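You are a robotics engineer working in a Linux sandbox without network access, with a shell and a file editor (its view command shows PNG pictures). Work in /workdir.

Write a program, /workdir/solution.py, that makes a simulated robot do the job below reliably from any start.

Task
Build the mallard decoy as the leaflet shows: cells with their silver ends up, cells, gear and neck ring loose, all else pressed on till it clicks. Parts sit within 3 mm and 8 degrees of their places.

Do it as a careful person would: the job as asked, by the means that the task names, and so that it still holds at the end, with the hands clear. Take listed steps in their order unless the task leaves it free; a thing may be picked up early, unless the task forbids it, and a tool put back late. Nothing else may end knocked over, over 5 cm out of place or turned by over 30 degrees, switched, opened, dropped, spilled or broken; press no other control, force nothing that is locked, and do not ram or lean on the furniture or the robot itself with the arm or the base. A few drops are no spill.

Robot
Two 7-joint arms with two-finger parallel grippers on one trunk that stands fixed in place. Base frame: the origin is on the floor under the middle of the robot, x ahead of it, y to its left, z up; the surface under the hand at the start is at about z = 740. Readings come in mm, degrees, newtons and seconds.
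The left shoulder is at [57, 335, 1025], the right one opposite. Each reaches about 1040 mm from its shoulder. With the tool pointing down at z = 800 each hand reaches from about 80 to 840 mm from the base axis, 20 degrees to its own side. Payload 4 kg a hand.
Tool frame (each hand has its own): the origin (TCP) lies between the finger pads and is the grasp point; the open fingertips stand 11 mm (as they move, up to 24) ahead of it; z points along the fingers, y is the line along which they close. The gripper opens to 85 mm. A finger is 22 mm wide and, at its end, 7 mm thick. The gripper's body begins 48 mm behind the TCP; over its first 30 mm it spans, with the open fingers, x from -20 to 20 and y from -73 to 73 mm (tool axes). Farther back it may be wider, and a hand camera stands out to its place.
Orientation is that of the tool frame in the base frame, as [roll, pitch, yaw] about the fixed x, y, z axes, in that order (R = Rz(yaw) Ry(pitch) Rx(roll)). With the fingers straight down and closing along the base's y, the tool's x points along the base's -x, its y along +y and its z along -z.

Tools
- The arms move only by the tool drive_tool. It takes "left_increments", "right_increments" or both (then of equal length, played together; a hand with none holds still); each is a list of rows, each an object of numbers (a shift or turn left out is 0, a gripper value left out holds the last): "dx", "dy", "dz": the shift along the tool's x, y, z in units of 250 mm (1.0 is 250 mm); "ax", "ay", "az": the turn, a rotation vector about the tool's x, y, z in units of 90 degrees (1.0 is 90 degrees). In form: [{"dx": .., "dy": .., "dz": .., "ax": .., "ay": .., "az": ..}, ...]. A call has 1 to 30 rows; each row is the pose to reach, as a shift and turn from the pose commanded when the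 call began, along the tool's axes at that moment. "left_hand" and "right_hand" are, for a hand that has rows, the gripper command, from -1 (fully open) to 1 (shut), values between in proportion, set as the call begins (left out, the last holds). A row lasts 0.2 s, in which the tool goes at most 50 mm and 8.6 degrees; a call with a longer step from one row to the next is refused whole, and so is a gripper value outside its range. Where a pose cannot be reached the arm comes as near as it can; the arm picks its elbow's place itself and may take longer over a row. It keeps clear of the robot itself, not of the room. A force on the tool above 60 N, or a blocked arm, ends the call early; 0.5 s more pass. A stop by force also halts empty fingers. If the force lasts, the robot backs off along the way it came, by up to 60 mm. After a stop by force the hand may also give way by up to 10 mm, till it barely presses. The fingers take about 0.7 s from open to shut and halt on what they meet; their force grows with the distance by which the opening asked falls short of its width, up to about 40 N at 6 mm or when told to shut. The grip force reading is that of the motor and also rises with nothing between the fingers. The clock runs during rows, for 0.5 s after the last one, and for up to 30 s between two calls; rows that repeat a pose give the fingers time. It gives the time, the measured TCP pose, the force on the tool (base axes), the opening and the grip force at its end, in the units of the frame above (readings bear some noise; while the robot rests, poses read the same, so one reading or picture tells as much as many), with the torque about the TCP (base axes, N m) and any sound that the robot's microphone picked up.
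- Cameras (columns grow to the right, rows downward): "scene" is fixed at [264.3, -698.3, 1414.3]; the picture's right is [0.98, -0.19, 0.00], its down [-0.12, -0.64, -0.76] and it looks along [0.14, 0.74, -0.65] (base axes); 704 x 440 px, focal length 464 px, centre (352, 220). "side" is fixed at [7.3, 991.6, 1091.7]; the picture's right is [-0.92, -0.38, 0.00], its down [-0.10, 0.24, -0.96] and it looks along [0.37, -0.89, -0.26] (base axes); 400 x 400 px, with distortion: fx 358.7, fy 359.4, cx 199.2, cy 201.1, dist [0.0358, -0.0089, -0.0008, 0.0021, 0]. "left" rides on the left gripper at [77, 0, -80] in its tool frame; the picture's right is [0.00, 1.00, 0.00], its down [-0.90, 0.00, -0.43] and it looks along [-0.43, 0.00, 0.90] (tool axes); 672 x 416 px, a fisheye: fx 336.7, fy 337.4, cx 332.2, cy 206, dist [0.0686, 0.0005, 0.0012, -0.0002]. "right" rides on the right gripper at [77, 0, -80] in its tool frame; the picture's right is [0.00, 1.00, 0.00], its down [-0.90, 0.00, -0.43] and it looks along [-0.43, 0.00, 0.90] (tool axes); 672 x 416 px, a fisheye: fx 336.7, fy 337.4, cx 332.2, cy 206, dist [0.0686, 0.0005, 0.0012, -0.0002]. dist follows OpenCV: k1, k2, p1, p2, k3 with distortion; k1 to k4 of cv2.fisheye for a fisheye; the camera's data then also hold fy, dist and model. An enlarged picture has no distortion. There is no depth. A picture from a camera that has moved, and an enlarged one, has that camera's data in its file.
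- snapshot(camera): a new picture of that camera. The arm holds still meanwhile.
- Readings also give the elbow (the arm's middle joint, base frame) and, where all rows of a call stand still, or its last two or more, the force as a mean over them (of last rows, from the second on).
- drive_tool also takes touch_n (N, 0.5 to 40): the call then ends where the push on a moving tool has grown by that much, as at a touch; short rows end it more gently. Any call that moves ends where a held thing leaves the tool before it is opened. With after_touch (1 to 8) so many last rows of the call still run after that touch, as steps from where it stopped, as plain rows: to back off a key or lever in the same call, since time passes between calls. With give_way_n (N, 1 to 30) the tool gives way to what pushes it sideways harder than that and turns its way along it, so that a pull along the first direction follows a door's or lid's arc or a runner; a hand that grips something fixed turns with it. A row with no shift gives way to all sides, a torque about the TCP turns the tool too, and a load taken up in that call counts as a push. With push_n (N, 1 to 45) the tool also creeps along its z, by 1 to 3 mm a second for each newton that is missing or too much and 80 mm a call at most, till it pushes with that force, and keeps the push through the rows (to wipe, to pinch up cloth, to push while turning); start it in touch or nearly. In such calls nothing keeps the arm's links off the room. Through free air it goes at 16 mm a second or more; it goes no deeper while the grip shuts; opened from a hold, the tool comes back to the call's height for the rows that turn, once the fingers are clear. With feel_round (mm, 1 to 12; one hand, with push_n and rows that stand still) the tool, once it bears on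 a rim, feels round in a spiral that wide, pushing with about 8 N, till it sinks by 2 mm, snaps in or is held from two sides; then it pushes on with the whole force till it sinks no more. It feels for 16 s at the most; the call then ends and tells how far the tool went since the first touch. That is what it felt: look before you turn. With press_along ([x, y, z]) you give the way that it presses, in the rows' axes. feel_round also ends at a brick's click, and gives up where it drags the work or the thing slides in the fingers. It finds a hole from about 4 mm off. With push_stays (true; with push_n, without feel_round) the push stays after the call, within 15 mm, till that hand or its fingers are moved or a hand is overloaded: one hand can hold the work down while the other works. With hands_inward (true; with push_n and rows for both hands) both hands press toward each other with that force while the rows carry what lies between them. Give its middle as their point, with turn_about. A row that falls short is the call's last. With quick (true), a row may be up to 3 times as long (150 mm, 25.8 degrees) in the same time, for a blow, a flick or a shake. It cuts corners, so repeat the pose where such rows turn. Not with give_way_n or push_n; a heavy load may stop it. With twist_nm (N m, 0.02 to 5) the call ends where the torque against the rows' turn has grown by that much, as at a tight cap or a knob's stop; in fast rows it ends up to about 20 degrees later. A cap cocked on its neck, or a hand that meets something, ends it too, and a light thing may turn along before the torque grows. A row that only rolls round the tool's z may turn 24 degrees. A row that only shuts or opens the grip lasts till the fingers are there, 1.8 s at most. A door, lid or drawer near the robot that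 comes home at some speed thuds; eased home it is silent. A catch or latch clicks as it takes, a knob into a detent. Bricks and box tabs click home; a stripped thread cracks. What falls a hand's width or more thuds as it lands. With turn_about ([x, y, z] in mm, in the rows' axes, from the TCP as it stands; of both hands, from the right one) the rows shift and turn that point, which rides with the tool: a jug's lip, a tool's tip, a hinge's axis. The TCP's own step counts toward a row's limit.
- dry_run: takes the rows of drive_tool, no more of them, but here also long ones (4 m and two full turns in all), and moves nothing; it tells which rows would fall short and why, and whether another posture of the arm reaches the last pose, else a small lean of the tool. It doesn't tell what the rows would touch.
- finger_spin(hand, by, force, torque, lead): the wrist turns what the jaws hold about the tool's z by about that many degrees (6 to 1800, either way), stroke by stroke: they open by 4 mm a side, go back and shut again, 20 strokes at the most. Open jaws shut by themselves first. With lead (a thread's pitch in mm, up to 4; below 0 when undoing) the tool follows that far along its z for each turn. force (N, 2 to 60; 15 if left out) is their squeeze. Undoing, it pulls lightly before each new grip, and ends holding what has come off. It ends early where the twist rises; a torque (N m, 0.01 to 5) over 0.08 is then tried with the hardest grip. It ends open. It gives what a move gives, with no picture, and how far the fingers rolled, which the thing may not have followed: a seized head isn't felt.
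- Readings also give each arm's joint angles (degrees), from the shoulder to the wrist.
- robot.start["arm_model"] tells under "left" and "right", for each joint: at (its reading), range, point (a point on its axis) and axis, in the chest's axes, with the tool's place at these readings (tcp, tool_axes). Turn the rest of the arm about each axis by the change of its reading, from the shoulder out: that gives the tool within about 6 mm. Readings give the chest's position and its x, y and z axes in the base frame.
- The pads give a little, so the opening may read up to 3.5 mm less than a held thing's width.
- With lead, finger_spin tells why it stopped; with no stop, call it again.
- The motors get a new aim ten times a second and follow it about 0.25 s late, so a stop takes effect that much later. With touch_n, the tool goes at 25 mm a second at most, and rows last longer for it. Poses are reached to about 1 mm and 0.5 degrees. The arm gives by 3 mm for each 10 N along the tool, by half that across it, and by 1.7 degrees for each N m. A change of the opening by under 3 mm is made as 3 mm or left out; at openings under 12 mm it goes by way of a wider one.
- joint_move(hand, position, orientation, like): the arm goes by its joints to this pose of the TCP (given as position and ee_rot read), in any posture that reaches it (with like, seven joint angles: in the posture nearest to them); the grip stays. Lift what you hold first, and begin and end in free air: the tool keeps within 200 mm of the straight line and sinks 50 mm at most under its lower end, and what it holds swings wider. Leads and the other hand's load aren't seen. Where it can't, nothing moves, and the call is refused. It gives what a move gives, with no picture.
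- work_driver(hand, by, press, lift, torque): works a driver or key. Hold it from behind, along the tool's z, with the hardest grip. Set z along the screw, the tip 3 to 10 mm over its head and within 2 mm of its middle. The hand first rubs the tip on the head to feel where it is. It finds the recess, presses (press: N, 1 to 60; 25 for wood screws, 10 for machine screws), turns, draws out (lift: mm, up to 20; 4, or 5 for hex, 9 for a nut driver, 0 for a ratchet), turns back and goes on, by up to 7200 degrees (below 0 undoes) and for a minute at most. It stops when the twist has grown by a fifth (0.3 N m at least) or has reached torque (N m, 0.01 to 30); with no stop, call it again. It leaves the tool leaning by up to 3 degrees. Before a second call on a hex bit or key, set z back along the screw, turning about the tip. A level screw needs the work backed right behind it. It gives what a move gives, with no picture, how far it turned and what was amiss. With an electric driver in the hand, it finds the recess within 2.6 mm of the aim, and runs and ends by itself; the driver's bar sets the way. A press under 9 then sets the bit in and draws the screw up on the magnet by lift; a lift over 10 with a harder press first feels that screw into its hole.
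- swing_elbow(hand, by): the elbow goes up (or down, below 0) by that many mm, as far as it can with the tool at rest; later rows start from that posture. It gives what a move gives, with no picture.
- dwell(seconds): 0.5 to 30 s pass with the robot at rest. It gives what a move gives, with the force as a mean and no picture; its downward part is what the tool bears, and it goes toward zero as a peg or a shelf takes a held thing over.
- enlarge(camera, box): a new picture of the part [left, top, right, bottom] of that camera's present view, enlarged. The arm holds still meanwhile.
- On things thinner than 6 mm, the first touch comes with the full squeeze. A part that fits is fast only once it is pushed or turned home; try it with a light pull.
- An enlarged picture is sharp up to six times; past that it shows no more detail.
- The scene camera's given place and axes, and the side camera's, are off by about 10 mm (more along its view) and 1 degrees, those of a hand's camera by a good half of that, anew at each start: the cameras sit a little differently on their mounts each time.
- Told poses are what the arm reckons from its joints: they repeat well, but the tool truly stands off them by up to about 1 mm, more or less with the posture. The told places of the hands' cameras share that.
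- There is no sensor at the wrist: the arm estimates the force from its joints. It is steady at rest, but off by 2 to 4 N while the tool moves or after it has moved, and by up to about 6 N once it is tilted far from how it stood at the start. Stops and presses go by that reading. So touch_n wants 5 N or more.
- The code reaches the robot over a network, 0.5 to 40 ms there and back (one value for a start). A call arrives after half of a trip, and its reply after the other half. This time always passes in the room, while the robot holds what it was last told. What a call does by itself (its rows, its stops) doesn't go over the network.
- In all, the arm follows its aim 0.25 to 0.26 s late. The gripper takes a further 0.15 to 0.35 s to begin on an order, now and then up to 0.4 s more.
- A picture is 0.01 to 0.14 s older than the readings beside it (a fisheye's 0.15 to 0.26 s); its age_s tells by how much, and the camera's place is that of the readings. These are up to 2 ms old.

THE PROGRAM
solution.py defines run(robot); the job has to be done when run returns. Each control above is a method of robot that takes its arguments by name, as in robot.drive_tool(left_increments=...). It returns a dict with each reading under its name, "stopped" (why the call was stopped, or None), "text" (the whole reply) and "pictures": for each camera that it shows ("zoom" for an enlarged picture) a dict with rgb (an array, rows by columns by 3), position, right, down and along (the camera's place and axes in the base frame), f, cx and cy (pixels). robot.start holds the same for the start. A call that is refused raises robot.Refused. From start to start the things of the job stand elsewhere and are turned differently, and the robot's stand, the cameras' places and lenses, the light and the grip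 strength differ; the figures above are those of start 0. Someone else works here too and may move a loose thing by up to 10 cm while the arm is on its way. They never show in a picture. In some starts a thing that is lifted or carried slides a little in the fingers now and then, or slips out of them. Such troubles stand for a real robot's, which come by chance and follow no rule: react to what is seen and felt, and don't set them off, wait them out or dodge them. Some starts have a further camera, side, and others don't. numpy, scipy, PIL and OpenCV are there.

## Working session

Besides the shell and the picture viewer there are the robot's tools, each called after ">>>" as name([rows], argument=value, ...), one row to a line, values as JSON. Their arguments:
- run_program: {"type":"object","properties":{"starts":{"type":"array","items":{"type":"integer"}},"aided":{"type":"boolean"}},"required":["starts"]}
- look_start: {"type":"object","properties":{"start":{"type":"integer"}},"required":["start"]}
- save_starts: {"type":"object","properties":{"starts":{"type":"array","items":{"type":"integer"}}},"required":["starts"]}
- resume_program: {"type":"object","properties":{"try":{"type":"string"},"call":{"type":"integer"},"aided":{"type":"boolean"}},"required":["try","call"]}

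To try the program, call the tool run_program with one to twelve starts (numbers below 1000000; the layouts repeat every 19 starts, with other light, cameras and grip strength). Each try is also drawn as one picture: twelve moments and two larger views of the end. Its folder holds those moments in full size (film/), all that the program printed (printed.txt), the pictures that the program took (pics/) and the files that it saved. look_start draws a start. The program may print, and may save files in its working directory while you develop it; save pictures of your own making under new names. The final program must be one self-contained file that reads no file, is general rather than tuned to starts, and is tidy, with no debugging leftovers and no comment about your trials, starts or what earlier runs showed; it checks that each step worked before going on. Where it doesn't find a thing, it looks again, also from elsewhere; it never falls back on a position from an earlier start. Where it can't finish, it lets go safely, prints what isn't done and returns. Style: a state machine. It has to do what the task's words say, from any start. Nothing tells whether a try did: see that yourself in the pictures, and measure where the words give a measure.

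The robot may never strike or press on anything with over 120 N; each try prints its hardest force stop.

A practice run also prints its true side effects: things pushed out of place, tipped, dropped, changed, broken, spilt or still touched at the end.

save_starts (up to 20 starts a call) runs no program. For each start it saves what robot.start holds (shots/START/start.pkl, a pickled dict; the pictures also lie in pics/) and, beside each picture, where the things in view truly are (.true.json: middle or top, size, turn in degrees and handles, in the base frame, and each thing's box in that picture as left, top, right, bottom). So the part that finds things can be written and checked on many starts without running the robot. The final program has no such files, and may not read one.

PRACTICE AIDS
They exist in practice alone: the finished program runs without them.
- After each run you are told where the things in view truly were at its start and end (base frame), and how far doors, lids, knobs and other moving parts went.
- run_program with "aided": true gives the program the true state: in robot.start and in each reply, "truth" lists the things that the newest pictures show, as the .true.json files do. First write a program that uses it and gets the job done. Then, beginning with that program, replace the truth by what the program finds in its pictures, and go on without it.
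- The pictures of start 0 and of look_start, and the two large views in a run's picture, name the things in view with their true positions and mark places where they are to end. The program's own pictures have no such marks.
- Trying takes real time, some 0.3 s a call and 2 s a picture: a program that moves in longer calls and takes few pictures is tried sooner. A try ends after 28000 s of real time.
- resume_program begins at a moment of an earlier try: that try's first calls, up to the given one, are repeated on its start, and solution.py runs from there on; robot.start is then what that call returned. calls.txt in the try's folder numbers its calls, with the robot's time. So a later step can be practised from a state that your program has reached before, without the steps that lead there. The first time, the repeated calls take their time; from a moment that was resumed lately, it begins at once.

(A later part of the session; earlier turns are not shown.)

```bash
cd /workdir; mkdir -p dev view; cat > dev/layouts.py <<'E'
import json,glob,pickle
for s in range(19):
    th={}
    d=pickle.load(open(f'shots/{s}/start.pkl','rb'))
    print('== start',s, list(d['pictures']), d['left_position'],d['left_ee_rot'],d['right_position'],d['right_ee_rot'],d['chest position'], d['pictures']['scene']['position'], d['pictures']['scene']['along'],d['pictures']['scene']['f'])
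    t=json.load(open(f'shots/{s}/pics/000_scene.true.json'))['things']
    for x in t:
        print('  ',x['name'][:18].ljust(18),[int(v) for v in x['centre']],[int(v) for v in x['size']],int(x['yaw']),x['tilt'],x['foot_top_z'], {k:v for k,v in x.items() if k not in('name','centre','size','yaw','tilt','foot_top_z','box')} or '')
E
python3 dev/layouts.py
```

```text
== start 0 ['scene', 'right', 'left', 'side'] [456.7, 294.3, 1031.8] [-180.0, -0.1, 179.9] [425.1, -173.4, 1127.4] [-180.0, -0.1, -179.9] [0.0, -0.3, 1024.8] [ 264.3 -698.3 1414.3] [ 0.1438  0.7448 -0.6516] 463.6
   decoy hull         [456, 99, 802] [272, 178, 125] -98 0 [740.0, 865.0] 
   orange cell        [290, 281, 765] [14, 14, 50] 25 0 [740.0, 790.0] 
   orange cell        [426, 352, 765] [14, 14, 50] -170 0 [740.0, 790.0] 
   orange cell        [238, 240, 765] [14, 14, 50] 133 0 [740.0, 790.0] 
   orange cell        [289, 225, 765] [14, 14, 50] 78 0 [740.0, 790.0] 
   red drive gear     [589, 341, 744] [33, 33, 9] -112 0 [740.0, 749.0] 
   white neck ring    [377, -227, 744] [37, 37, 9] -9 0 [740.0, 749.0] 
   yellow cell lid    [382, 555, 746] [49, 55, 13] 18 0 [740.0, 753.0] 
   wing motor         [452, 305, 753] [26, 26, 50] 31 90 [740.0, 766.0] 
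   blue receiver      [379, 314, 748] [16, 26, 40] -114 90 [740.0, 756.0] 
   decoy back         [548, 487, 776] [178, 112, 73] 121 0 [740.0, 813.0] 
   green drake head   [373, -125, 757] [92, 43, 64] -33 84 [725.0, 790.0] 
   decoy tail         [287, -326, 755] [74, 41, 29] -164 0 [740.0, 769.0] 
   left decoy wing    [280, 42, 750] [65, 150, 21] 17 0 [740.0, 761.0] 
   right decoy wing   [501, -246, 750] [65, 150, 21] -87 0 [740.0, 761.0] 
   drilled block      [285, 390, 751] [150, 40, 22] -90 0 [740.0, 762.0] 
== start 1 ['scene', 'right', 'left', 'side'] [541.0, 52.6, 1103.6] [180.0, 0.0, -180.0] [423.3, -424.8, 1074.7] [-180.0, 0.0, -180.0] [0.1, -0.1, 1024.7] [-718.  1527.  2134.3] [ 0.4784 -0.6677 -0.5704] 604.4
   decoy hull         [350, -63, 802] [272, 178, 125] -42 0 [740.0, 865.0] 
   orange cell        [455, 210, 765] [14, 14, 50] -69 0 [740.0, 790.0] 
   orange cell        [503, 198, 765] [14, 14, 50] 118 0 [740.0, 790.0] 
   orange cell        [421, 196, 765] [14, 14, 50] -28 0 [740.0, 790.0] 
   orange cell        [353, 300, 765] [14, 14, 50] 120 0 [740.0, 790.0] 
   red drive gear     [605, -32, 744] [33, 33, 9] 123 0 [740.0, 749.0] 
   white neck ring    [430, -492, 744] [37, 37, 9] 46 0 [740.0, 749.0] 
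   yellow cell lid    [274, 447, 746] [49, 55, 13] 76 0 [740.0, 753.0] 
   wing motor         [384, 375, 753] [26, 26, 50] -123 90 [740.0, 766.0] 
   blue receiver      [356, 159, 748] [16, 26, 40] -161 90 [740.0, 756.0] 
   decoy back         [499, 343, 776] [178, 112, 73] 76 0 [740.0, 813.0] 
   green drake head   [601, -156, 757] [92, 43, 64] 82 84 [725.0, 790.0] 
   decoy tail         [338, -550, 755] [74, 41, 29] 11 0 [740.0, 769.0] 
   left decoy wing    [415, -329, 750] [65, 150, 21] 173 0 [740.0, 761.0] 
   right decoy wing   [580, -390, 750] [65, 150, 21] 22 0 [740.0, 761.0] 
   leaflet            [782, -26, 873] [420, 193, 265] -91 0 [740.0, 1005.0] 
== start 2 ['scene', 'right', 'left', 'side'] [374.1, 39.0, 1049.9] [-179.9, 0.0, -180.0] [508.1, -427.8, 1075.6] [180.0, 0.1, -179.9] [0.0, -0.1, 1024.9] [ 346.7  538.6 1715.2] [ 0.1728 -0.4795 -0.8604] 424.2
   decoy hull         [619, -184, 802] [272, 178, 125] 179 0 [740.0, 865.0] 
   orange cell        [612, 32, 765] [14, 14, 50] 51 0 [740.0, 790.0] 
   orange cell        [525, 194, 765] [14, 14, 50] 136 0 [740.0, 790.0] 
   orange cell        [633, -60, 765] [14, 14, 50] 106 0 [740.0, 790.0] 
   orange cell        [546, 107, 765] [14, 14, 50] -71 0 [740.0, 790.0] 
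   red drive gear     [448, 404, 744] [33, 33, 9] -113 0 [740.0, 749.0] 
   white neck ring    [534, -37, 744] [37, 37, 9] 96 0 [740.0, 749.0] 
   yellow cell lid    [579, 432, 746] [49, 55, 13] -50 0 [740.0, 753.0] 
   wing motor         [500, 278, 753] [26, 26, 50] -104 90 [740.0, 766.0] 
   blue receiver      [479, 50, 748] [16, 26, 40] 47 90 [740.0, 756.0] 
   decoy back         [665, 206, 776] [178, 112, 73] 68 0 [740.0, 813.0] 
   green drake head   [456, -394, 757] [92, 43, 64] 122 84 [725.0, 790.0] 
   decoy tail         [625, -559, 755] [74, 41, 29] -33 0 [740.0, 769.0] 
   left decoy wing    [601, -372, 750] [65, 150, 21] 178 0 [740.0, 761.0] 
   right decoy wing   [849, -298, 750] [65, 150, 21] 40 0 [740.0, 761.0] 
   drilled block      [435, 190, 751] [150, 40, 22] -90 0 [740.0, 762.0] 
== start 3 ['scene', 'right', 'left', 'side'] [372.1, 55.5, 1137.1] [-180.0, 0.0, -179.9] [456.8, -354.6, 1063.6] [-180.0, 0.1, -179.9] [0.2, 0.1, 1024.9] [ 190.7  788.3 1406.7] [ 0.268  -0.7647 -0.586 ] 507.2
   decoy hull         [480, -31, 802] [272, 178, 125] -90 0 [740.0, 865.0] 
   orange cell        [323, 69, 765] [14, 14, 50] 105 0 [740.0, 790.0] 
   orange cell        [603, 104, 765] [14, 14, 50] -73 0 [740.0, 790.0] 
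   orange cell        [297, -28, 765] [14, 14, 50] 176 0 [740.0, 790.0] 
   orange cell        [455, 259, 765] [14, 14, 50] 82 0 [740.0, 790.0] 
   red drive gear     [341, -8, 744] [33, 33, 9] -174 0 [740.0, 749.0] 
   white neck ring    [300, -141, 744] [37, 37, 9] 17 0 [740.0, 749.0] 
   yellow cell lid    [430, 157, 746] [49, 55, 13] 25 0 [740.0, 753.0] 
   wing motor         [549, 406, 753] [26, 26, 50] 49 90 [740.0, 766.0] 
   blue receiver      [534, 138, 748] [16, 26, 40] 111 90 [740.0, 756.0] 
   decoy back         [571, 275, 776] [178, 112, 73] -95 0 [740.0, 813.0] 
   green drake head   [481, -424, 757] [92, 43, 64] -161 84 [725.0, 790.0] 
   decoy tail         [344, -514, 755] [74, 41, 29] -72 0 [740.0, 769.0] 
   left decoy wing    [440, -260, 750] [65, 150, 21] -126 0 [740.0, 761.0] 
   right decoy wing   [604, -298, 750] [65, 150, 21] 15 0 [740.0, 761.0] 
   drilled block      [335, 240, 751] [150, 40, 22] -90 0 [740.0, 762.0] 
== start 4 ['scene', 'right', 'left', 'side'] [410.6, 356.7, 1127.6] [-180.0, 0.0, -179.9] [374.7, -30.1, 1040.6] [180.0, 0.0, -179.9] [-0.1, -0.1, 1024.7] [  57.7  878.9 1437. ] [ 0.4546 -0.5984 -0.6597] 551.9
   decoy hull         [563, 171, 802] [272, 178, 125] -3 0 [740.0, 865.0] 
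   orange cell        [318, 380, 765] [14, 14, 50] 45 0 [740.0, 790.0] 
   orange cell        [645, 289, 765] [14, 14, 50] 3 0 [740.0, 790.0] 
   orange cell        [481, 519, 765] [14, 14, 50] 60 0 [740.0, 790.0] 
   orange cell        [464, 449, 765] [14, 14, 50] -111 0 [740.0, 790.0] 
   red drive gear     [447, 368, 744] [33, 33, 9] -98 0 [740.0, 749.0] 
   white neck ring    [348, -17, 744] [37, 37, 9] 94 0 [740.0, 749.0] 
   yellow cell lid    [365, 537, 746] [49, 55, 13] -42 0 [740.0, 753.0] 
   wing motor         [440, 582, 753] [26, 26, 50] 111 90 [740.0, 766.0] 
   blue receiver      [623, 516, 748] [16, 26, 40] -119 90 [740.0, 756.0] 
   decoy back         [627, 396, 776] [178, 112, 73] 173 0 [740.0, 813.0] 
   green drake head   [418, -326, 757] [92, 43, 64] 126 84 [725.0, 790.0] 
   decoy tail         [413, -179, 755] [74, 41, 29] 1 0 [740.0, 769.0] 
   left decoy wing    [472, -52, 750] [65, 150, 21] -164 0 [740.0, 761.0] 
   right decoy wing   [651, -237, 750] [65, 150, 21] -14 0 [740.0, 761.0] 
   drilled block      [385, 390, 751] [150, 40, 22] -90 0 [740.0, 762.0] 
== start 5 ['scene', 'right', 'left', 'side'] [392.8, 239.7, 1120.4] [179.9, 0.1, -180.0] [425.9, -171.8, 1102.8] [180.0, 0.0, -179.9] [0.0, -0.0, 1024.8] [ 226.8 -769.8 1439. ] [ 0.314   0.7232 -0.6151] 477.9
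   decoy hull         [590, 77, 802] [272, 178, 125] 136 0 [740.0, 865.0] 
   orange cell        [438, 293, 765] [14, 14, 50] -115 0 [740.0, 790.0] 
   orange cell        [480, 322, 765] [14, 14, 50] -94 0 [740.0, 790.0] 
   orange cell        [338, 433, 765] [14, 14, 50] 81 0 [740.0, 790.0] 
   orange cell        [422, 408, 765] [14, 14, 50] 139 0 [740.0, 790.0] 
   red drive gear     [394, 127, 744] [33, 33, 9] -107 0 [740.0, 749.0] 
   white neck ring    [465, -243, 744] [37, 37, 9] 165 0 [740.0, 749.0] 
   yellow cell lid    [586, 509, 746] [49, 55, 13] 4 0 [740.0, 753.0] 
   wing motor         [327, 346, 753] [26, 26, 50] 81 90 [740.0, 766.0] 
   blue receiver      [748, 311, 748] [16, 26, 40] -108 90 [740.0, 756.0] 
   decoy back         [605, 340, 776] [178, 112, 73] -90 0 [740.0, 813.0] 
   green drake head   [620, -149, 757] [92, 43, 64] 25 84 [725.0, 790.0] 
   decoy tail         [505, -413, 755] [74, 41, 29] -14 0 [740.0, 769.0] 
   left decoy wing    [667, -302, 750] [65, 150, 21] -89 0 [740.0, 761.0] 
   right decoy wing   [443, -158, 750] [65, 150, 21] -82 0 [740.0, 761.0] 
   drilled block      [385, 290, 751] [150, 40, 22] -90 0 [740.0, 762.0] 
== start 6 ['scene', 'right', 'left', 'side'] [427.1, 170.4, 1064.3] [179.9, 0.1, 179.8] [423.6, -178.9, 1079.0] [179.8, 0.0, -179.9] [0.1, 0.1, 1024.7] [ 332.3 -942.2 1459.5] [ 0.2397  0.7706 -0.5905] 528.0
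   decoy hull         [722, -16, 802] [272, 178, 125] -86 0 [740.0, 865.0] 
   orange cell        [665, 166, 765] [14, 14, 50] 120 0 [740.0, 790.0] 
   orange cell        [558, 212, 765] [14, 14, 50] 167 0 [740.0, 790.0] 
   orange cell        [606, 251, 765] [14, 14, 50] 149 0 [740.0, 790.0] 
   orange cell        [465, 57, 765] [14, 14, 50] 87 0 [740.0, 790.0] 
   red drive gear     [427, 252, 744] [33, 33, 9] -3 0 [740.0, 749.0] 
   white neck ring    [537, -79, 744] [37, 37, 9] -16 0 [740.0, 749.0] 
   yellow cell lid    [574, 339, 746] [49, 55, 13] 49 0 [740.0, 753.0] 
   wing motor         [517, 86, 753] [26, 26, 50] -3 90 [740.0, 766.0] 
   blue receiver      [418, 353, 748] [16, 26, 40] 77 90 [740.0, 756.0] 
   decoy back         [740, 295, 776] [178, 112, 73] -49 0 [740.0, 813.0] 
   green drake head   [683, -514, 757] [92, 43, 64] -105 84 [725.0, 790.0] 
   decoy tail         [521, -323, 755] [74, 41, 29] 89 0 [740.0, 769.0] 
   left decoy wing    [613, -284, 750] [65, 150, 21] 172 0 [740.0, 761.0] 
   right decoy wing   [898, -331, 750] [65, 150, 21] 94 0 [740.0, 761.0] 
   drilled block      [485, 240, 751] [150, 40, 22] -90 0 [740.0, 762.0] 
== start 7 ['scene', 'right', 'left', 'side'] [510.0, 276.2, 1030.4] [-180.0, 0.0, -180.0] [441.5, -128.6, 1135.2] [-180.0, 0.1, -180.0] [-0.1, 0.0, 1024.7] [1175.3  308.8 2001.4] [-0.5408 -0.1702 -0.8238] 604.4
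   decoy hull         [526, 39, 802] [272, 178, 125] 89 0 [740.0, 865.0] 
   orange cell        [387, 523, 765] [14, 14, 50] -179 0 [740.0, 790.0] 
   orange cell        [301, 510, 765] [14, 14, 50] 163 0 [740.0, 790.0] 
   orange cell        [301, 56, 765] [14, 14, 50] -142 0 [740.0, 790.0] 
   orange cell        [521, 209, 765] [14, 14, 50] -178 0 [740.0, 790.0] 
   red drive gear     [343, 116, 744] [33, 33, 9] 41 0 [740.0, 749.0] 
   white neck ring    [460, -284, 744] [37, 37, 9] -72 0 [740.0, 749.0] 
   yellow cell lid    [418, 321, 746] [49, 55, 13] 132 0 [740.0, 753.0] 
   wing motor         [561, 506, 753] [26, 26, 50] 159 90 [740.0, 766.0] 
   blue receiver      [370, 446, 748] [16, 26, 40] -45 90 [740.0, 756.0] 
   decoy back         [546, 333, 776] [178, 112, 73] -87 0 [740.0, 813.0] 
   green drake head   [347, -77, 757] [92, 43, 64] 83 84 [725.0, 790.0] 
   decoy tail         [378, -212, 755] [74, 41, 29] 141 0 [740.0, 769.0] 
   left decoy wing    [391, -434, 750] [65, 150, 21] -179 0 [740.0, 761.0] 
   right decoy wing   [571, -181, 750] [65, 150, 21] 84 0 [740.0, 761.0] 
   drilled block      [335, 290, 751] [150, 40, 22] -90 0 [740.0, 762.0] 
== start 8 ['scene', 'right', 'left', 'side'] [494.0, 226.7, 1042.2] [-180.0, 0.0, -180.0] [501.0, -210.4, 1032.9] [180.0, 0.0, 180.0] [-0.0, 0.3, 1025.0] [1162.8  888.4 1622.8] [-0.5326 -0.6294 -0.5659] 604.4
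   decoy hull         [484, -56, 802] [272, 178, 125] 179 0 [740.0, 865.0] 
   orange cell        [382, 290, 765] [14, 14, 50] -106 0 [740.0, 790.0] 
   orange cell        [233, 291, 765] [14, 14, 50] -79 0 [740.0, 790.0] 
   orange cell        [213, 110, 765] [14, 14, 50] -57 0 [740.0, 790.0] 
   orange cell        [482, 256, 765] [14, 14, 50] -35 0 [740.0, 790.0] 
   red drive gear     [299, 50, 744] [33, 33, 9] 124 0 [740.0, 749.0] 
   white neck ring    [263, -70, 744] [37, 37, 9] -54 0 [740.0, 749.0] 
   yellow cell lid    [264, 402, 746] [49, 55, 13] -58 0 [740.0, 753.0] 
   wing motor         [546, 239, 753] [26, 26, 50] 65 90 [740.0, 766.0] 
   blue receiver      [564, 327, 748] [16, 26, 40] -35 90 [740.0, 756.0] 
   decoy back         [478, 112, 776] [178, 112, 73] 179 0 [740.0, 813.0] 
   green drake head   [271, -302, 757] [92, 43, 64] -71 84 [725.0, 790.0] 
   decoy tail         [479, -383, 755] [74, 41, 29] 75 0 [740.0, 769.0] 
   left decoy wing    [413, -245, 750] [65, 150, 21] 127 0 [740.0, 761.0] 
   right decoy wing   [661, -377, 750] [65, 150, 21] -12 0 [740.0, 761.0] 
   drilled block      [285, 190, 751] [150, 40, 22] -90 0 [740.0, 762.0] 
== start 9 ['scene', 'right', 'left', 'side'] [433.9, 152.6, 1091.3] [-179.9, 0.0, -179.7] [488.7, -238.4, 1064.5] [-180.0, 0.0, -180.0] [0.1, 0.0, 1024.9] [-867.  1221.5 2139. ] [ 0.565  -0.5903 -0.5765] 604.4
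   decoy hull         [543, -123, 802] [272, 178, 125] -152 0 [740.0, 865.0] 
   orange cell        [477, 323, 765] [14, 14, 50] -165 0 [740.0, 790.0] 
   orange cell        [493, 275, 765] [14, 14, 50] -117 0 [740.0, 790.0] 
   orange cell        [411, 213, 765] [14, 14, 50] -94 0 [740.0, 790.0] 
   orange cell        [337, -122, 765] [14, 14, 50] 120 0 [740.0, 790.0] 
   red drive gear     [399, 355, 744] [33, 33, 9] 65 0 [740.0, 749.0] 
   white neck ring    [337, -288, 744] [37, 37, 9] 18 0 [740.0, 749.0] 
   yellow cell lid    [411, 125, 746] [49, 55, 13] 117 0 [740.0, 753.0] 
   wing motor         [300, -43, 753] [26, 26, 50] -30 90 [740.0, 766.0] 
   blue receiver      [424, 282, 748] [16, 26, 40] -62 90 [740.0, 756.0] 
   decoy back         [603, 141, 776] [178, 112, 73] 161 0 [740.0, 813.0] 
   green drake head   [316, -199, 757] [92, 43, 64] 1 84 [725.0, 790.0] 
   decoy tail         [667, -315, 755] [74, 41, 29] -155 0 [740.0, 769.0] 
   left decoy wing    [527, -354, 750] [65, 150, 21] -60 0 [740.0, 761.0] 
   right decoy wing   [339, -442, 750] [65, 150, 21] -55 0 [740.0, 761.0] 
   drilled block      [335, 190, 751] [150, 40, 22] -90 0 [740.0, 762.0] 
== start 10 ['scene', 'right', 'left', 'side'] [542.0, 26.2, 1095.5] [-179.9, -0.1, -179.8] [391.4, -377.5, 1134.5] [-180.0, 0.1, -180.0] [-0.0, 0.2, 1024.7] [1513.8  -61.3 1694.2] [-0.8109 -0.0048 -0.5852] 604.4
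   decoy hull         [490, -133, 802] [272, 178, 125] 177 0 [740.0, 865.0] 
   orange cell        [392, 198, 765] [14, 14, 50] -62 0 [740.0, 790.0] 
   orange cell        [356, 243, 765] [14, 14, 50] 127 0 [740.0, 790.0] 
   orange cell        [534, 56, 765] [14, 14, 50] -119 0 [740.0, 790.0] 
   orange cell        [297, 381, 765] [14, 14, 50] 21 0 [740.0, 790.0] 
   red drive gear     [516, 144, 744] [33, 33, 9] -51 0 [740.0, 749.0] 
   white neck ring    [362, -527, 744] [37, 37, 9] 141 0 [740.0, 749.0] 
   yellow cell lid    [361, 425, 746] [49, 55, 13] 110 0 [740.0, 753.0] 
   wing motor         [363, 49, 753] [26, 26, 50] -117 90 [740.0, 766.0] 
   blue receiver      [352, 149, 748] [16, 26, 40] -125 90 [740.0, 756.0] 
   decoy back         [592, 303, 776] [178, 112, 73] -177 0 [740.0, 813.0] 
   green drake head   [229, -438, 757] [92, 43, 64] 35 84 [725.0, 790.0] 
   decoy tail         [314, -293, 755] [74, 41, 29] -81 0 [740.0, 769.0] 
   left decoy wing    [436, -374, 750] [65, 150, 21] -170 0 [740.0, 761.0] 
   right decoy wing   [551, -369, 750] [65, 150, 21] -4 0 [740.0, 761.0] 
   leaflet            [763, -85, 873] [420, 193, 265] -89 0 [740.0, 1005.0] 
== start 11 ['scene', 'right', 'left', 'side'] [413.1, 202.2, 1115.6] [180.0, -0.1, -180.0] [438.2, -137.9, 1051.5] [179.9, 0.0, -179.9] [-0.1, 0.1, 1025.1] [ 140.7 1136.8 1736.8] [ 0.2369 -0.7038 -0.6698] 604.4
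   decoy hull         [564, 41, 802] [272, 178, 125] -89 0 [740.0, 865.0] 
   orange cell        [386, 80, 765] [14, 14, 50] 83 0 [740.0, 790.0] 
   orange cell        [427, 562, 765] [14, 14, 50] 25 0 [740.0, 790.0] 
   orange cell        [438, 333, 765] [14, 14, 50] 4 0 [740.0, 790.0] 
   orange cell        [367, 503, 765] [14, 14, 50] 175 0 [740.0, 790.0] 
   red drive gear     [563, 274, 744] [33, 33, 9] 148 0 [740.0, 749.0] 
   white neck ring    [630, -185, 744] [37, 37, 9] -147 0 [740.0, 749.0] 
   yellow cell lid    [570, 597, 746] [49, 55, 13] 93 0 [740.0, 753.0] 
   wing motor         [419, 252, 753] [26, 26, 50] 45 90 [740.0, 766.0] 
   blue receiver      [423, 187, 748] [16, 26, 40] -112 90 [740.0, 756.0] 
   decoy back         [634, 415, 776] [178, 112, 73] 19 0 [740.0, 813.0] 
   green drake head   [384, -215, 757] [92, 43, 64] 171 84 [725.0, 790.0] 
   decoy tail         [378, -374, 755] [74, 41, 29] -130 0 [740.0, 769.0] 
   left decoy wing    [369, -53, 750] [65, 150, 21] 51 0 [740.0, 761.0] 
   right decoy wing   [716, 85, 750] [65, 150, 21] -9 0 [740.0, 761.0] 
   drilled block      [385, 390, 751] [150, 40, 22] -90 0 [740.0, 762.0] 
== start 12 ['scene', 'right', 'left', 'side'] [397.2, 231.5, 1108.4] [-180.0, -0.1, 180.0] [448.9, -98.8, 1123.3] [180.0, 0.0, -179.9] [-0.1, -0.0, 1024.7] [ 895.9  618.1 1662.6] [-0.4706 -0.3949 -0.789 ] 460.4
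   decoy hull         [387, 103, 802] [272, 178, 125] 106 0 [740.0, 865.0] 
   orange cell        [209, 284, 765] [14, 14, 50] -69 0 [740.0, 790.0] 
   orange cell        [566, 191, 765] [14, 14, 50] 6 0 [740.0, 790.0] 
   orange cell        [577, 277, 765] [14, 14, 50] -15 0 [740.0, 790.0] 
   orange cell        [485, 360, 765] [14, 14, 50] -4 0 [740.0, 790.0] 
   red drive gear     [482, 599, 744] [33, 33, 9] 75 0 [740.0, 749.0] 
   white neck ring    [313, -98, 744] [37, 37, 9] -154 0 [740.0, 749.0] 
   yellow cell lid    [264, 586, 746] [49, 55, 13] -16 0 [740.0, 753.0] 
   wing motor         [235, 132, 753] [26, 26, 50] 92 90 [740.0, 766.0] 
   blue receiver      [666, 296, 748] [16, 26, 40] 89 90 [740.0, 756.0] 
   decoy back         [669, 480, 776] [178, 112, 73] 128 0 [740.0, 813.0] 
   green drake head   [251, -202, 757] [92, 43, 64] -168 84 [725.0, 790.0] 
   decoy tail         [424, -234, 755] [74, 41, 29] 172 0 [740.0, 769.0] 
   left decoy wing    [316, -316, 750] [65, 150, 21] -93 0 [740.0, 761.0] 
   right decoy wing   [530, -162, 750] [65, 150, 21] -166 0 [740.0, 761.0] 
   drilled block      [285, 390, 751] [150, 40, 22] -90 0 [740.0, 762.0] 
== start 13 ['scene', 'right', 'left', 'side'] [452.5, 301.0, 1097.3] [180.0, 0.0, -179.9] [441.9, -129.0, 1045.8] [179.9, 0.1, 180.0] [0.1, -0.0, 1024.7] [1115.4  531.2 1622.8] [-0.5675 -0.3805 -0.7302] 473.4
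   decoy hull         [632, 72, 802] [272, 178, 125] 91 0 [740.0, 865.0] 
   orange cell        [507, 202, 765] [14, 14, 50] -54 0 [740.0, 790.0] 
   orange cell        [504, -9, 765] [14, 14, 50] -148 0 [740.0, 790.0] 
   orange cell        [668, 512, 765] [14, 14, 50] -66 0 [740.0, 790.0] 
   orange cell        [539, 335, 765] [14, 14, 50] -39 0 [740.0, 790.0] 
   red drive gear     [551, 267, 744] [33, 33, 9] -129 0 [740.0, 749.0] 
   white neck ring    [528, -466, 744] [37, 37, 9] -124 0 [740.0, 749.0] 
   yellow cell lid    [569, 455, 746] [49, 55, 13] -62 0 [740.0, 753.0] 
   wing motor         [449, 108, 753] [26, 26, 50] -167 90 [740.0, 766.0] 
   blue receiver      [378, 477, 748] [16, 26, 40] 167 90 [740.0, 756.0] 
   decoy back         [802, 331, 776] [178, 112, 73] 158 0 [740.0, 813.0] 
   green drake head   [498, -179, 757] [92, 43, 64] -13 84 [725.0, 790.0] 
   decoy tail         [438, -376, 755] [74, 41, 29] 109 0 [740.0, 769.0] 
   left decoy wing    [674, -236, 750] [65, 150, 21] 86 0 [740.0, 761.0] 
   right decoy wing   [663, -394, 750] [65, 150, 21] 101 0 [740.0, 761.0] 
   drilled block      [435, 290, 751] [150, 40, 22] -90 0 [740.0, 762.0] 
== start 14 ['scene', 'right', 'left', 'side'] [419.3, 188.1, 1081.3] [-180.0, 0.0, -180.0] [427.4, -169.2, 1066.4] [-180.0, 0.0, -179.9] [0.2, 0.1, 1024.9] [ 865.8  695.2 1546.4] [-0.4728 -0.5157 -0.7145] 515.2
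   decoy hull         [447, 117, 802] [272, 178, 125] 174 0 [740.0, 865.0] 
   orange cell        [549, 284, 765] [14, 14, 50] 55 0 [740.0, 790.0] 
   orange cell        [212, 520, 765] [14, 14, 50] 73 0 [740.0, 790.0] 
   orange cell        [252, 191, 765] [14, 14, 50] -76 0 [740.0, 790.0] 
   orange cell        [563, 324, 765] [14, 14, 50] 144 0 [740.0, 790.0] 
   red drive gear     [222, 542, 744] [33, 33, 9] 11 0 [740.0, 749.0] 
   white neck ring    [323, -172, 744] [37, 37, 9] 48 0 [740.0, 749.0] 
   yellow cell lid    [409, 579, 746] [49, 55, 13] -164 0 [740.0, 753.0] 
   wing motor         [430, 310, 753] [26, 26, 50] 142 90 [740.0, 766.0] 
   blue receiver      [351, 323, 748] [16, 26, 40] 157 90 [740.0, 756.0] 
   decoy back         [576, 479, 776] [178, 112, 73] -130 0 [740.0, 813.0] 
   green drake head   [264, -61, 757] [92, 43, 64] -173 84 [725.0, 790.0] 
   decoy tail         [384, -345, 755] [74, 41, 29] -98 0 [740.0, 769.0] 
   left decoy wing    [419, -135, 750] [65, 150, 21] 16 0 [740.0, 761.0] 
   right decoy wing   [560, -250, 750] [65, 150, 21] -165 0 [740.0, 761.0] 
   drilled block      [285, 390, 751] [150, 40, 22] -90 0 [740.0, 762.0] 
== start 15 ['scene', 'right', 'left', 'side'] [438.3, 139.4, 1109.6] [180.0, 0.0, -179.9] [436.8, -322.9, 1053.3] [179.9, 0.0, -180.0] [0.0, 0.1, 1024.8] [  25.7  799.4 1439.6] [ 0.3832 -0.6547 -0.6516] 519.9
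   decoy hull         [592, -10, 802] [272, 178, 125] -13 0 [740.0, 865.0] 
   orange cell        [484, 418, 765] [14, 14, 50] -131 0 [740.0, 790.0] 
   orange cell        [400, 219, 765] [14, 14, 50] 2 0 [740.0, 790.0] 
   orange cell        [361, 66, 765] [14, 14, 50] -117 0 [740.0, 790.0] 
   orange cell        [376, 540, 765] [14, 14, 50] 101 0 [740.0, 790.0] 
   red drive gear     [517, 151, 744] [33, 33, 9] 66 0 [740.0, 749.0] 
   white neck ring    [429, -400, 744] [37, 37, 9] -64 0 [740.0, 749.0] 
   yellow cell lid    [447, 507, 746] [49, 55, 13] 63 0 [740.0, 753.0] 
   wing motor         [555, 306, 753] [26, 26, 50] 146 90 [740.0, 766.0] 
   blue receiver      [469, 259, 748] [16, 26, 40] 163 90 [740.0, 756.0] 
   decoy back         [665, 414, 776] [178, 112, 73] -177 0 [740.0, 813.0] 
   green drake head   [381, -323, 757] [92, 43, 64] -172 84 [725.0, 790.0] 
   decoy tail         [564, -365, 755] [74, 41, 29] -71 0 [740.0, 769.0] 
   left decoy wing    [507, -209, 750] [65, 150, 21] 95 0 [740.0, 761.0] 
   right decoy wing   [681, -273, 750] [65, 150, 21] -37 0 [740.0, 761.0] 
   drilled block      [385, 340, 751] [150, 40, 22] -90 0 [740.0, 762.0] 
== start 16 ['scene', 'right', 'left', 'side'] [542.5, -23.8, 1100.3] [180.0, 0.0, 180.0] [440.6, -446.2, 1103.1] [180.0, 0.0, -180.0] [-0.2, -0.1, 1024.9] [ 195.3  794.  1458.3] [ 0.1084 -0.7516 -0.6507] 453.2
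   decoy hull         [389, -155, 802] [272, 178, 125] -23 0 [740.0, 865.0] 
   orange cell        [304, 26, 765] [14, 14, 50] -9 0 [740.0, 790.0] 
   orange cell        [606, 125, 765] [14, 14, 50] 62 0 [740.0, 790.0] 
   orange cell        [563, 45, 765] [14, 14, 50] -1 0 [740.0, 790.0] 
   orange cell        [411, 29, 765] [14, 14, 50] -61 0 [740.0, 790.0] 
   red drive gear     [416, 244, 744] [33, 33, 9] 61 0 [740.0, 749.0] 
   white neck ring    [413, -565, 744] [37, 37, 9] 137 0 [740.0, 749.0] 
   yellow cell lid    [352, 386, 746] [49, 55, 13] -90 0 [740.0, 753.0] 
   wing motor         [476, 43, 753] [26, 26, 50] -20 90 [740.0, 766.0] 
   blue receiver      [275, 404, 748] [16, 26, 40] -139 90 [740.0, 756.0] 
   decoy back         [571, 285, 776] [178, 112, 73] -107 0 [740.0, 813.0] 
   green drake head   [324, -407, 757] [92, 43, 64] -177 84 [725.0, 790.0] 
   decoy tail         [511, -531, 755] [74, 41, 29] 137 0 [740.0, 769.0] 
   left decoy wing    [454, -378, 750] [65, 150, 21] -180 0 [740.0, 761.0] 
   right decoy wing   [607, -94, 750] [65, 150, 21] 173 0 [740.0, 761.0] 
   leaflet            [765, -106, 873] [420, 193, 265] -91 0 [740.0, 1005.0] 
== start 17 ['scene', 'right', 'left', 'side'] [454.8, 71.7, 1047.6] [-180.0, 0.1, -179.7] [459.5, -289.9, 1070.7] [180.0, 0.1, -180.0] [0.1, -0.0, 1024.8] [1145.8  106.8 1605.4] [-0.6958 -0.1297 -0.7064] 576.2
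   decoy hull         [535, -37, 802] [272, 178, 125] -117 0 [740.0, 865.0] 
   orange cell        [573, 444, 765] [14, 14, 50] -76 0 [740.0, 790.0] 
   orange cell        [464, 170, 765] [14, 14, 50] -154 0 [740.0, 790.0] 
   orange cell        [292, 25, 765] [14, 14, 50] 80 0 [740.0, 790.0] 
   orange cell        [339, -20, 765] [14, 14, 50] -178 0 [740.0, 790.0] 
   red drive gear     [274, 425, 744] [33, 33, 9] -101 0 [740.0, 749.0] 
   white neck ring    [275, -195, 744] [37, 37, 9] -102 0 [740.0, 749.0] 
   yellow cell lid    [380, 386, 746] [49, 55, 13] 61 0 [740.0, 753.0] 
   wing motor         [350, 104, 753] [26, 26, 50] -164 90 [740.0, 766.0] 
   blue receiver      [393, 162, 748] [16, 26, 40] -148 90 [740.0, 756.0] 
   decoy back         [512, 308, 776] [178, 112, 73] 73 0 [740.0, 813.0] 
   green drake head   [316, -423, 757] [92, 43, 64] -73 84 [725.0, 790.0] 
   decoy tail         [437, -432, 755] [74, 41, 29] 155 0 [740.0, 769.0] 
   left decoy wing    [515, -300, 750] [65, 150, 21] -159 0 [740.0, 761.0] 
   right decoy wing   [696, -348, 750] [65, 150, 21] 12 0 [740.0, 761.0] 
   drilled block      [335, 240, 751] [150, 40, 22] -90 0 [740.0, 762.0] 
== start 18 ['scene', 'right', 'left', 'side'] [424.6, 338.9, 1081.7] [-180.0, 0.0, 180.0] [375.5, 13.4, 1032.9] [-180.0, 0.0, -179.9] [0.1, -0.0, 1025.0] [  10.3 1247.8 1623.7] [ 0.3473 -0.7233 -0.5969] 604.4
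   decoy hull         [553, 110, 802] [272, 178, 125] 77 0 [740.0, 865.0] 
   orange cell        [411, 497, 765] [14, 14, 50] -163 0 [740.0, 790.0] 
   orange cell        [646, 304, 765] [14, 14, 50] 48 0 [740.0, 790.0] 
   orange cell        [406, 221, 765] [14, 14, 50] 145 0 [740.0, 790.0] 
   orange cell        [350, 508, 765] [14, 14, 50] 46 0 [740.0, 790.0] 
   red drive gear     [390, 166, 744] [33, 33, 9] 2 0 [740.0, 749.0] 
   white neck ring    [366, 94, 744] [37, 37, 9] -168 0 [740.0, 749.0] 
   yellow cell lid    [556, 597, 746] [49, 55, 13] -173 0 [740.0, 753.0] 
   wing motor         [728, 299, 753] [26, 26, 50] -170 90 [740.0, 766.0] 
   blue receiver      [399, 570, 748] [16, 26, 40] -7 90 [740.0, 756.0] 
   decoy back         [521, 368, 776] [178, 112, 73] 170 0 [740.0, 813.0] 
   green drake head   [400, -265, 757] [92, 43, 64] -3 84 [725.0, 790.0] 
   decoy tail         [365, -111, 755] [74, 41, 29] -50 0 [740.0, 769.0] 
   left decoy wing    [561, -140, 750] [65, 150, 21] 171 0 [740.0, 761.0] 
   right decoy wing   [698, -242, 750] [65, 150, 21] -2 0 [740.0, 761.0] 
   drilled block      [385, 390, 751] [150, 40, 22] -90 0 [740.0, 762.0] 
```

```bash
cd /workdir; python3 -c "
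from PIL import Image
for k,rng in enumerate([range(0,6),range(6,12),range(12,18)]):
    im=Image.new('RGB',(704*2,440*3))
    for i,s in enumerate(rng):
        im.paste(Image.open(f'shots/{s}/pics/000_scene.png'),(704*(i%2),440*(i//2)))
    im.save(f'view/scenes{k}.png')
"
```

```text
(no output)
```

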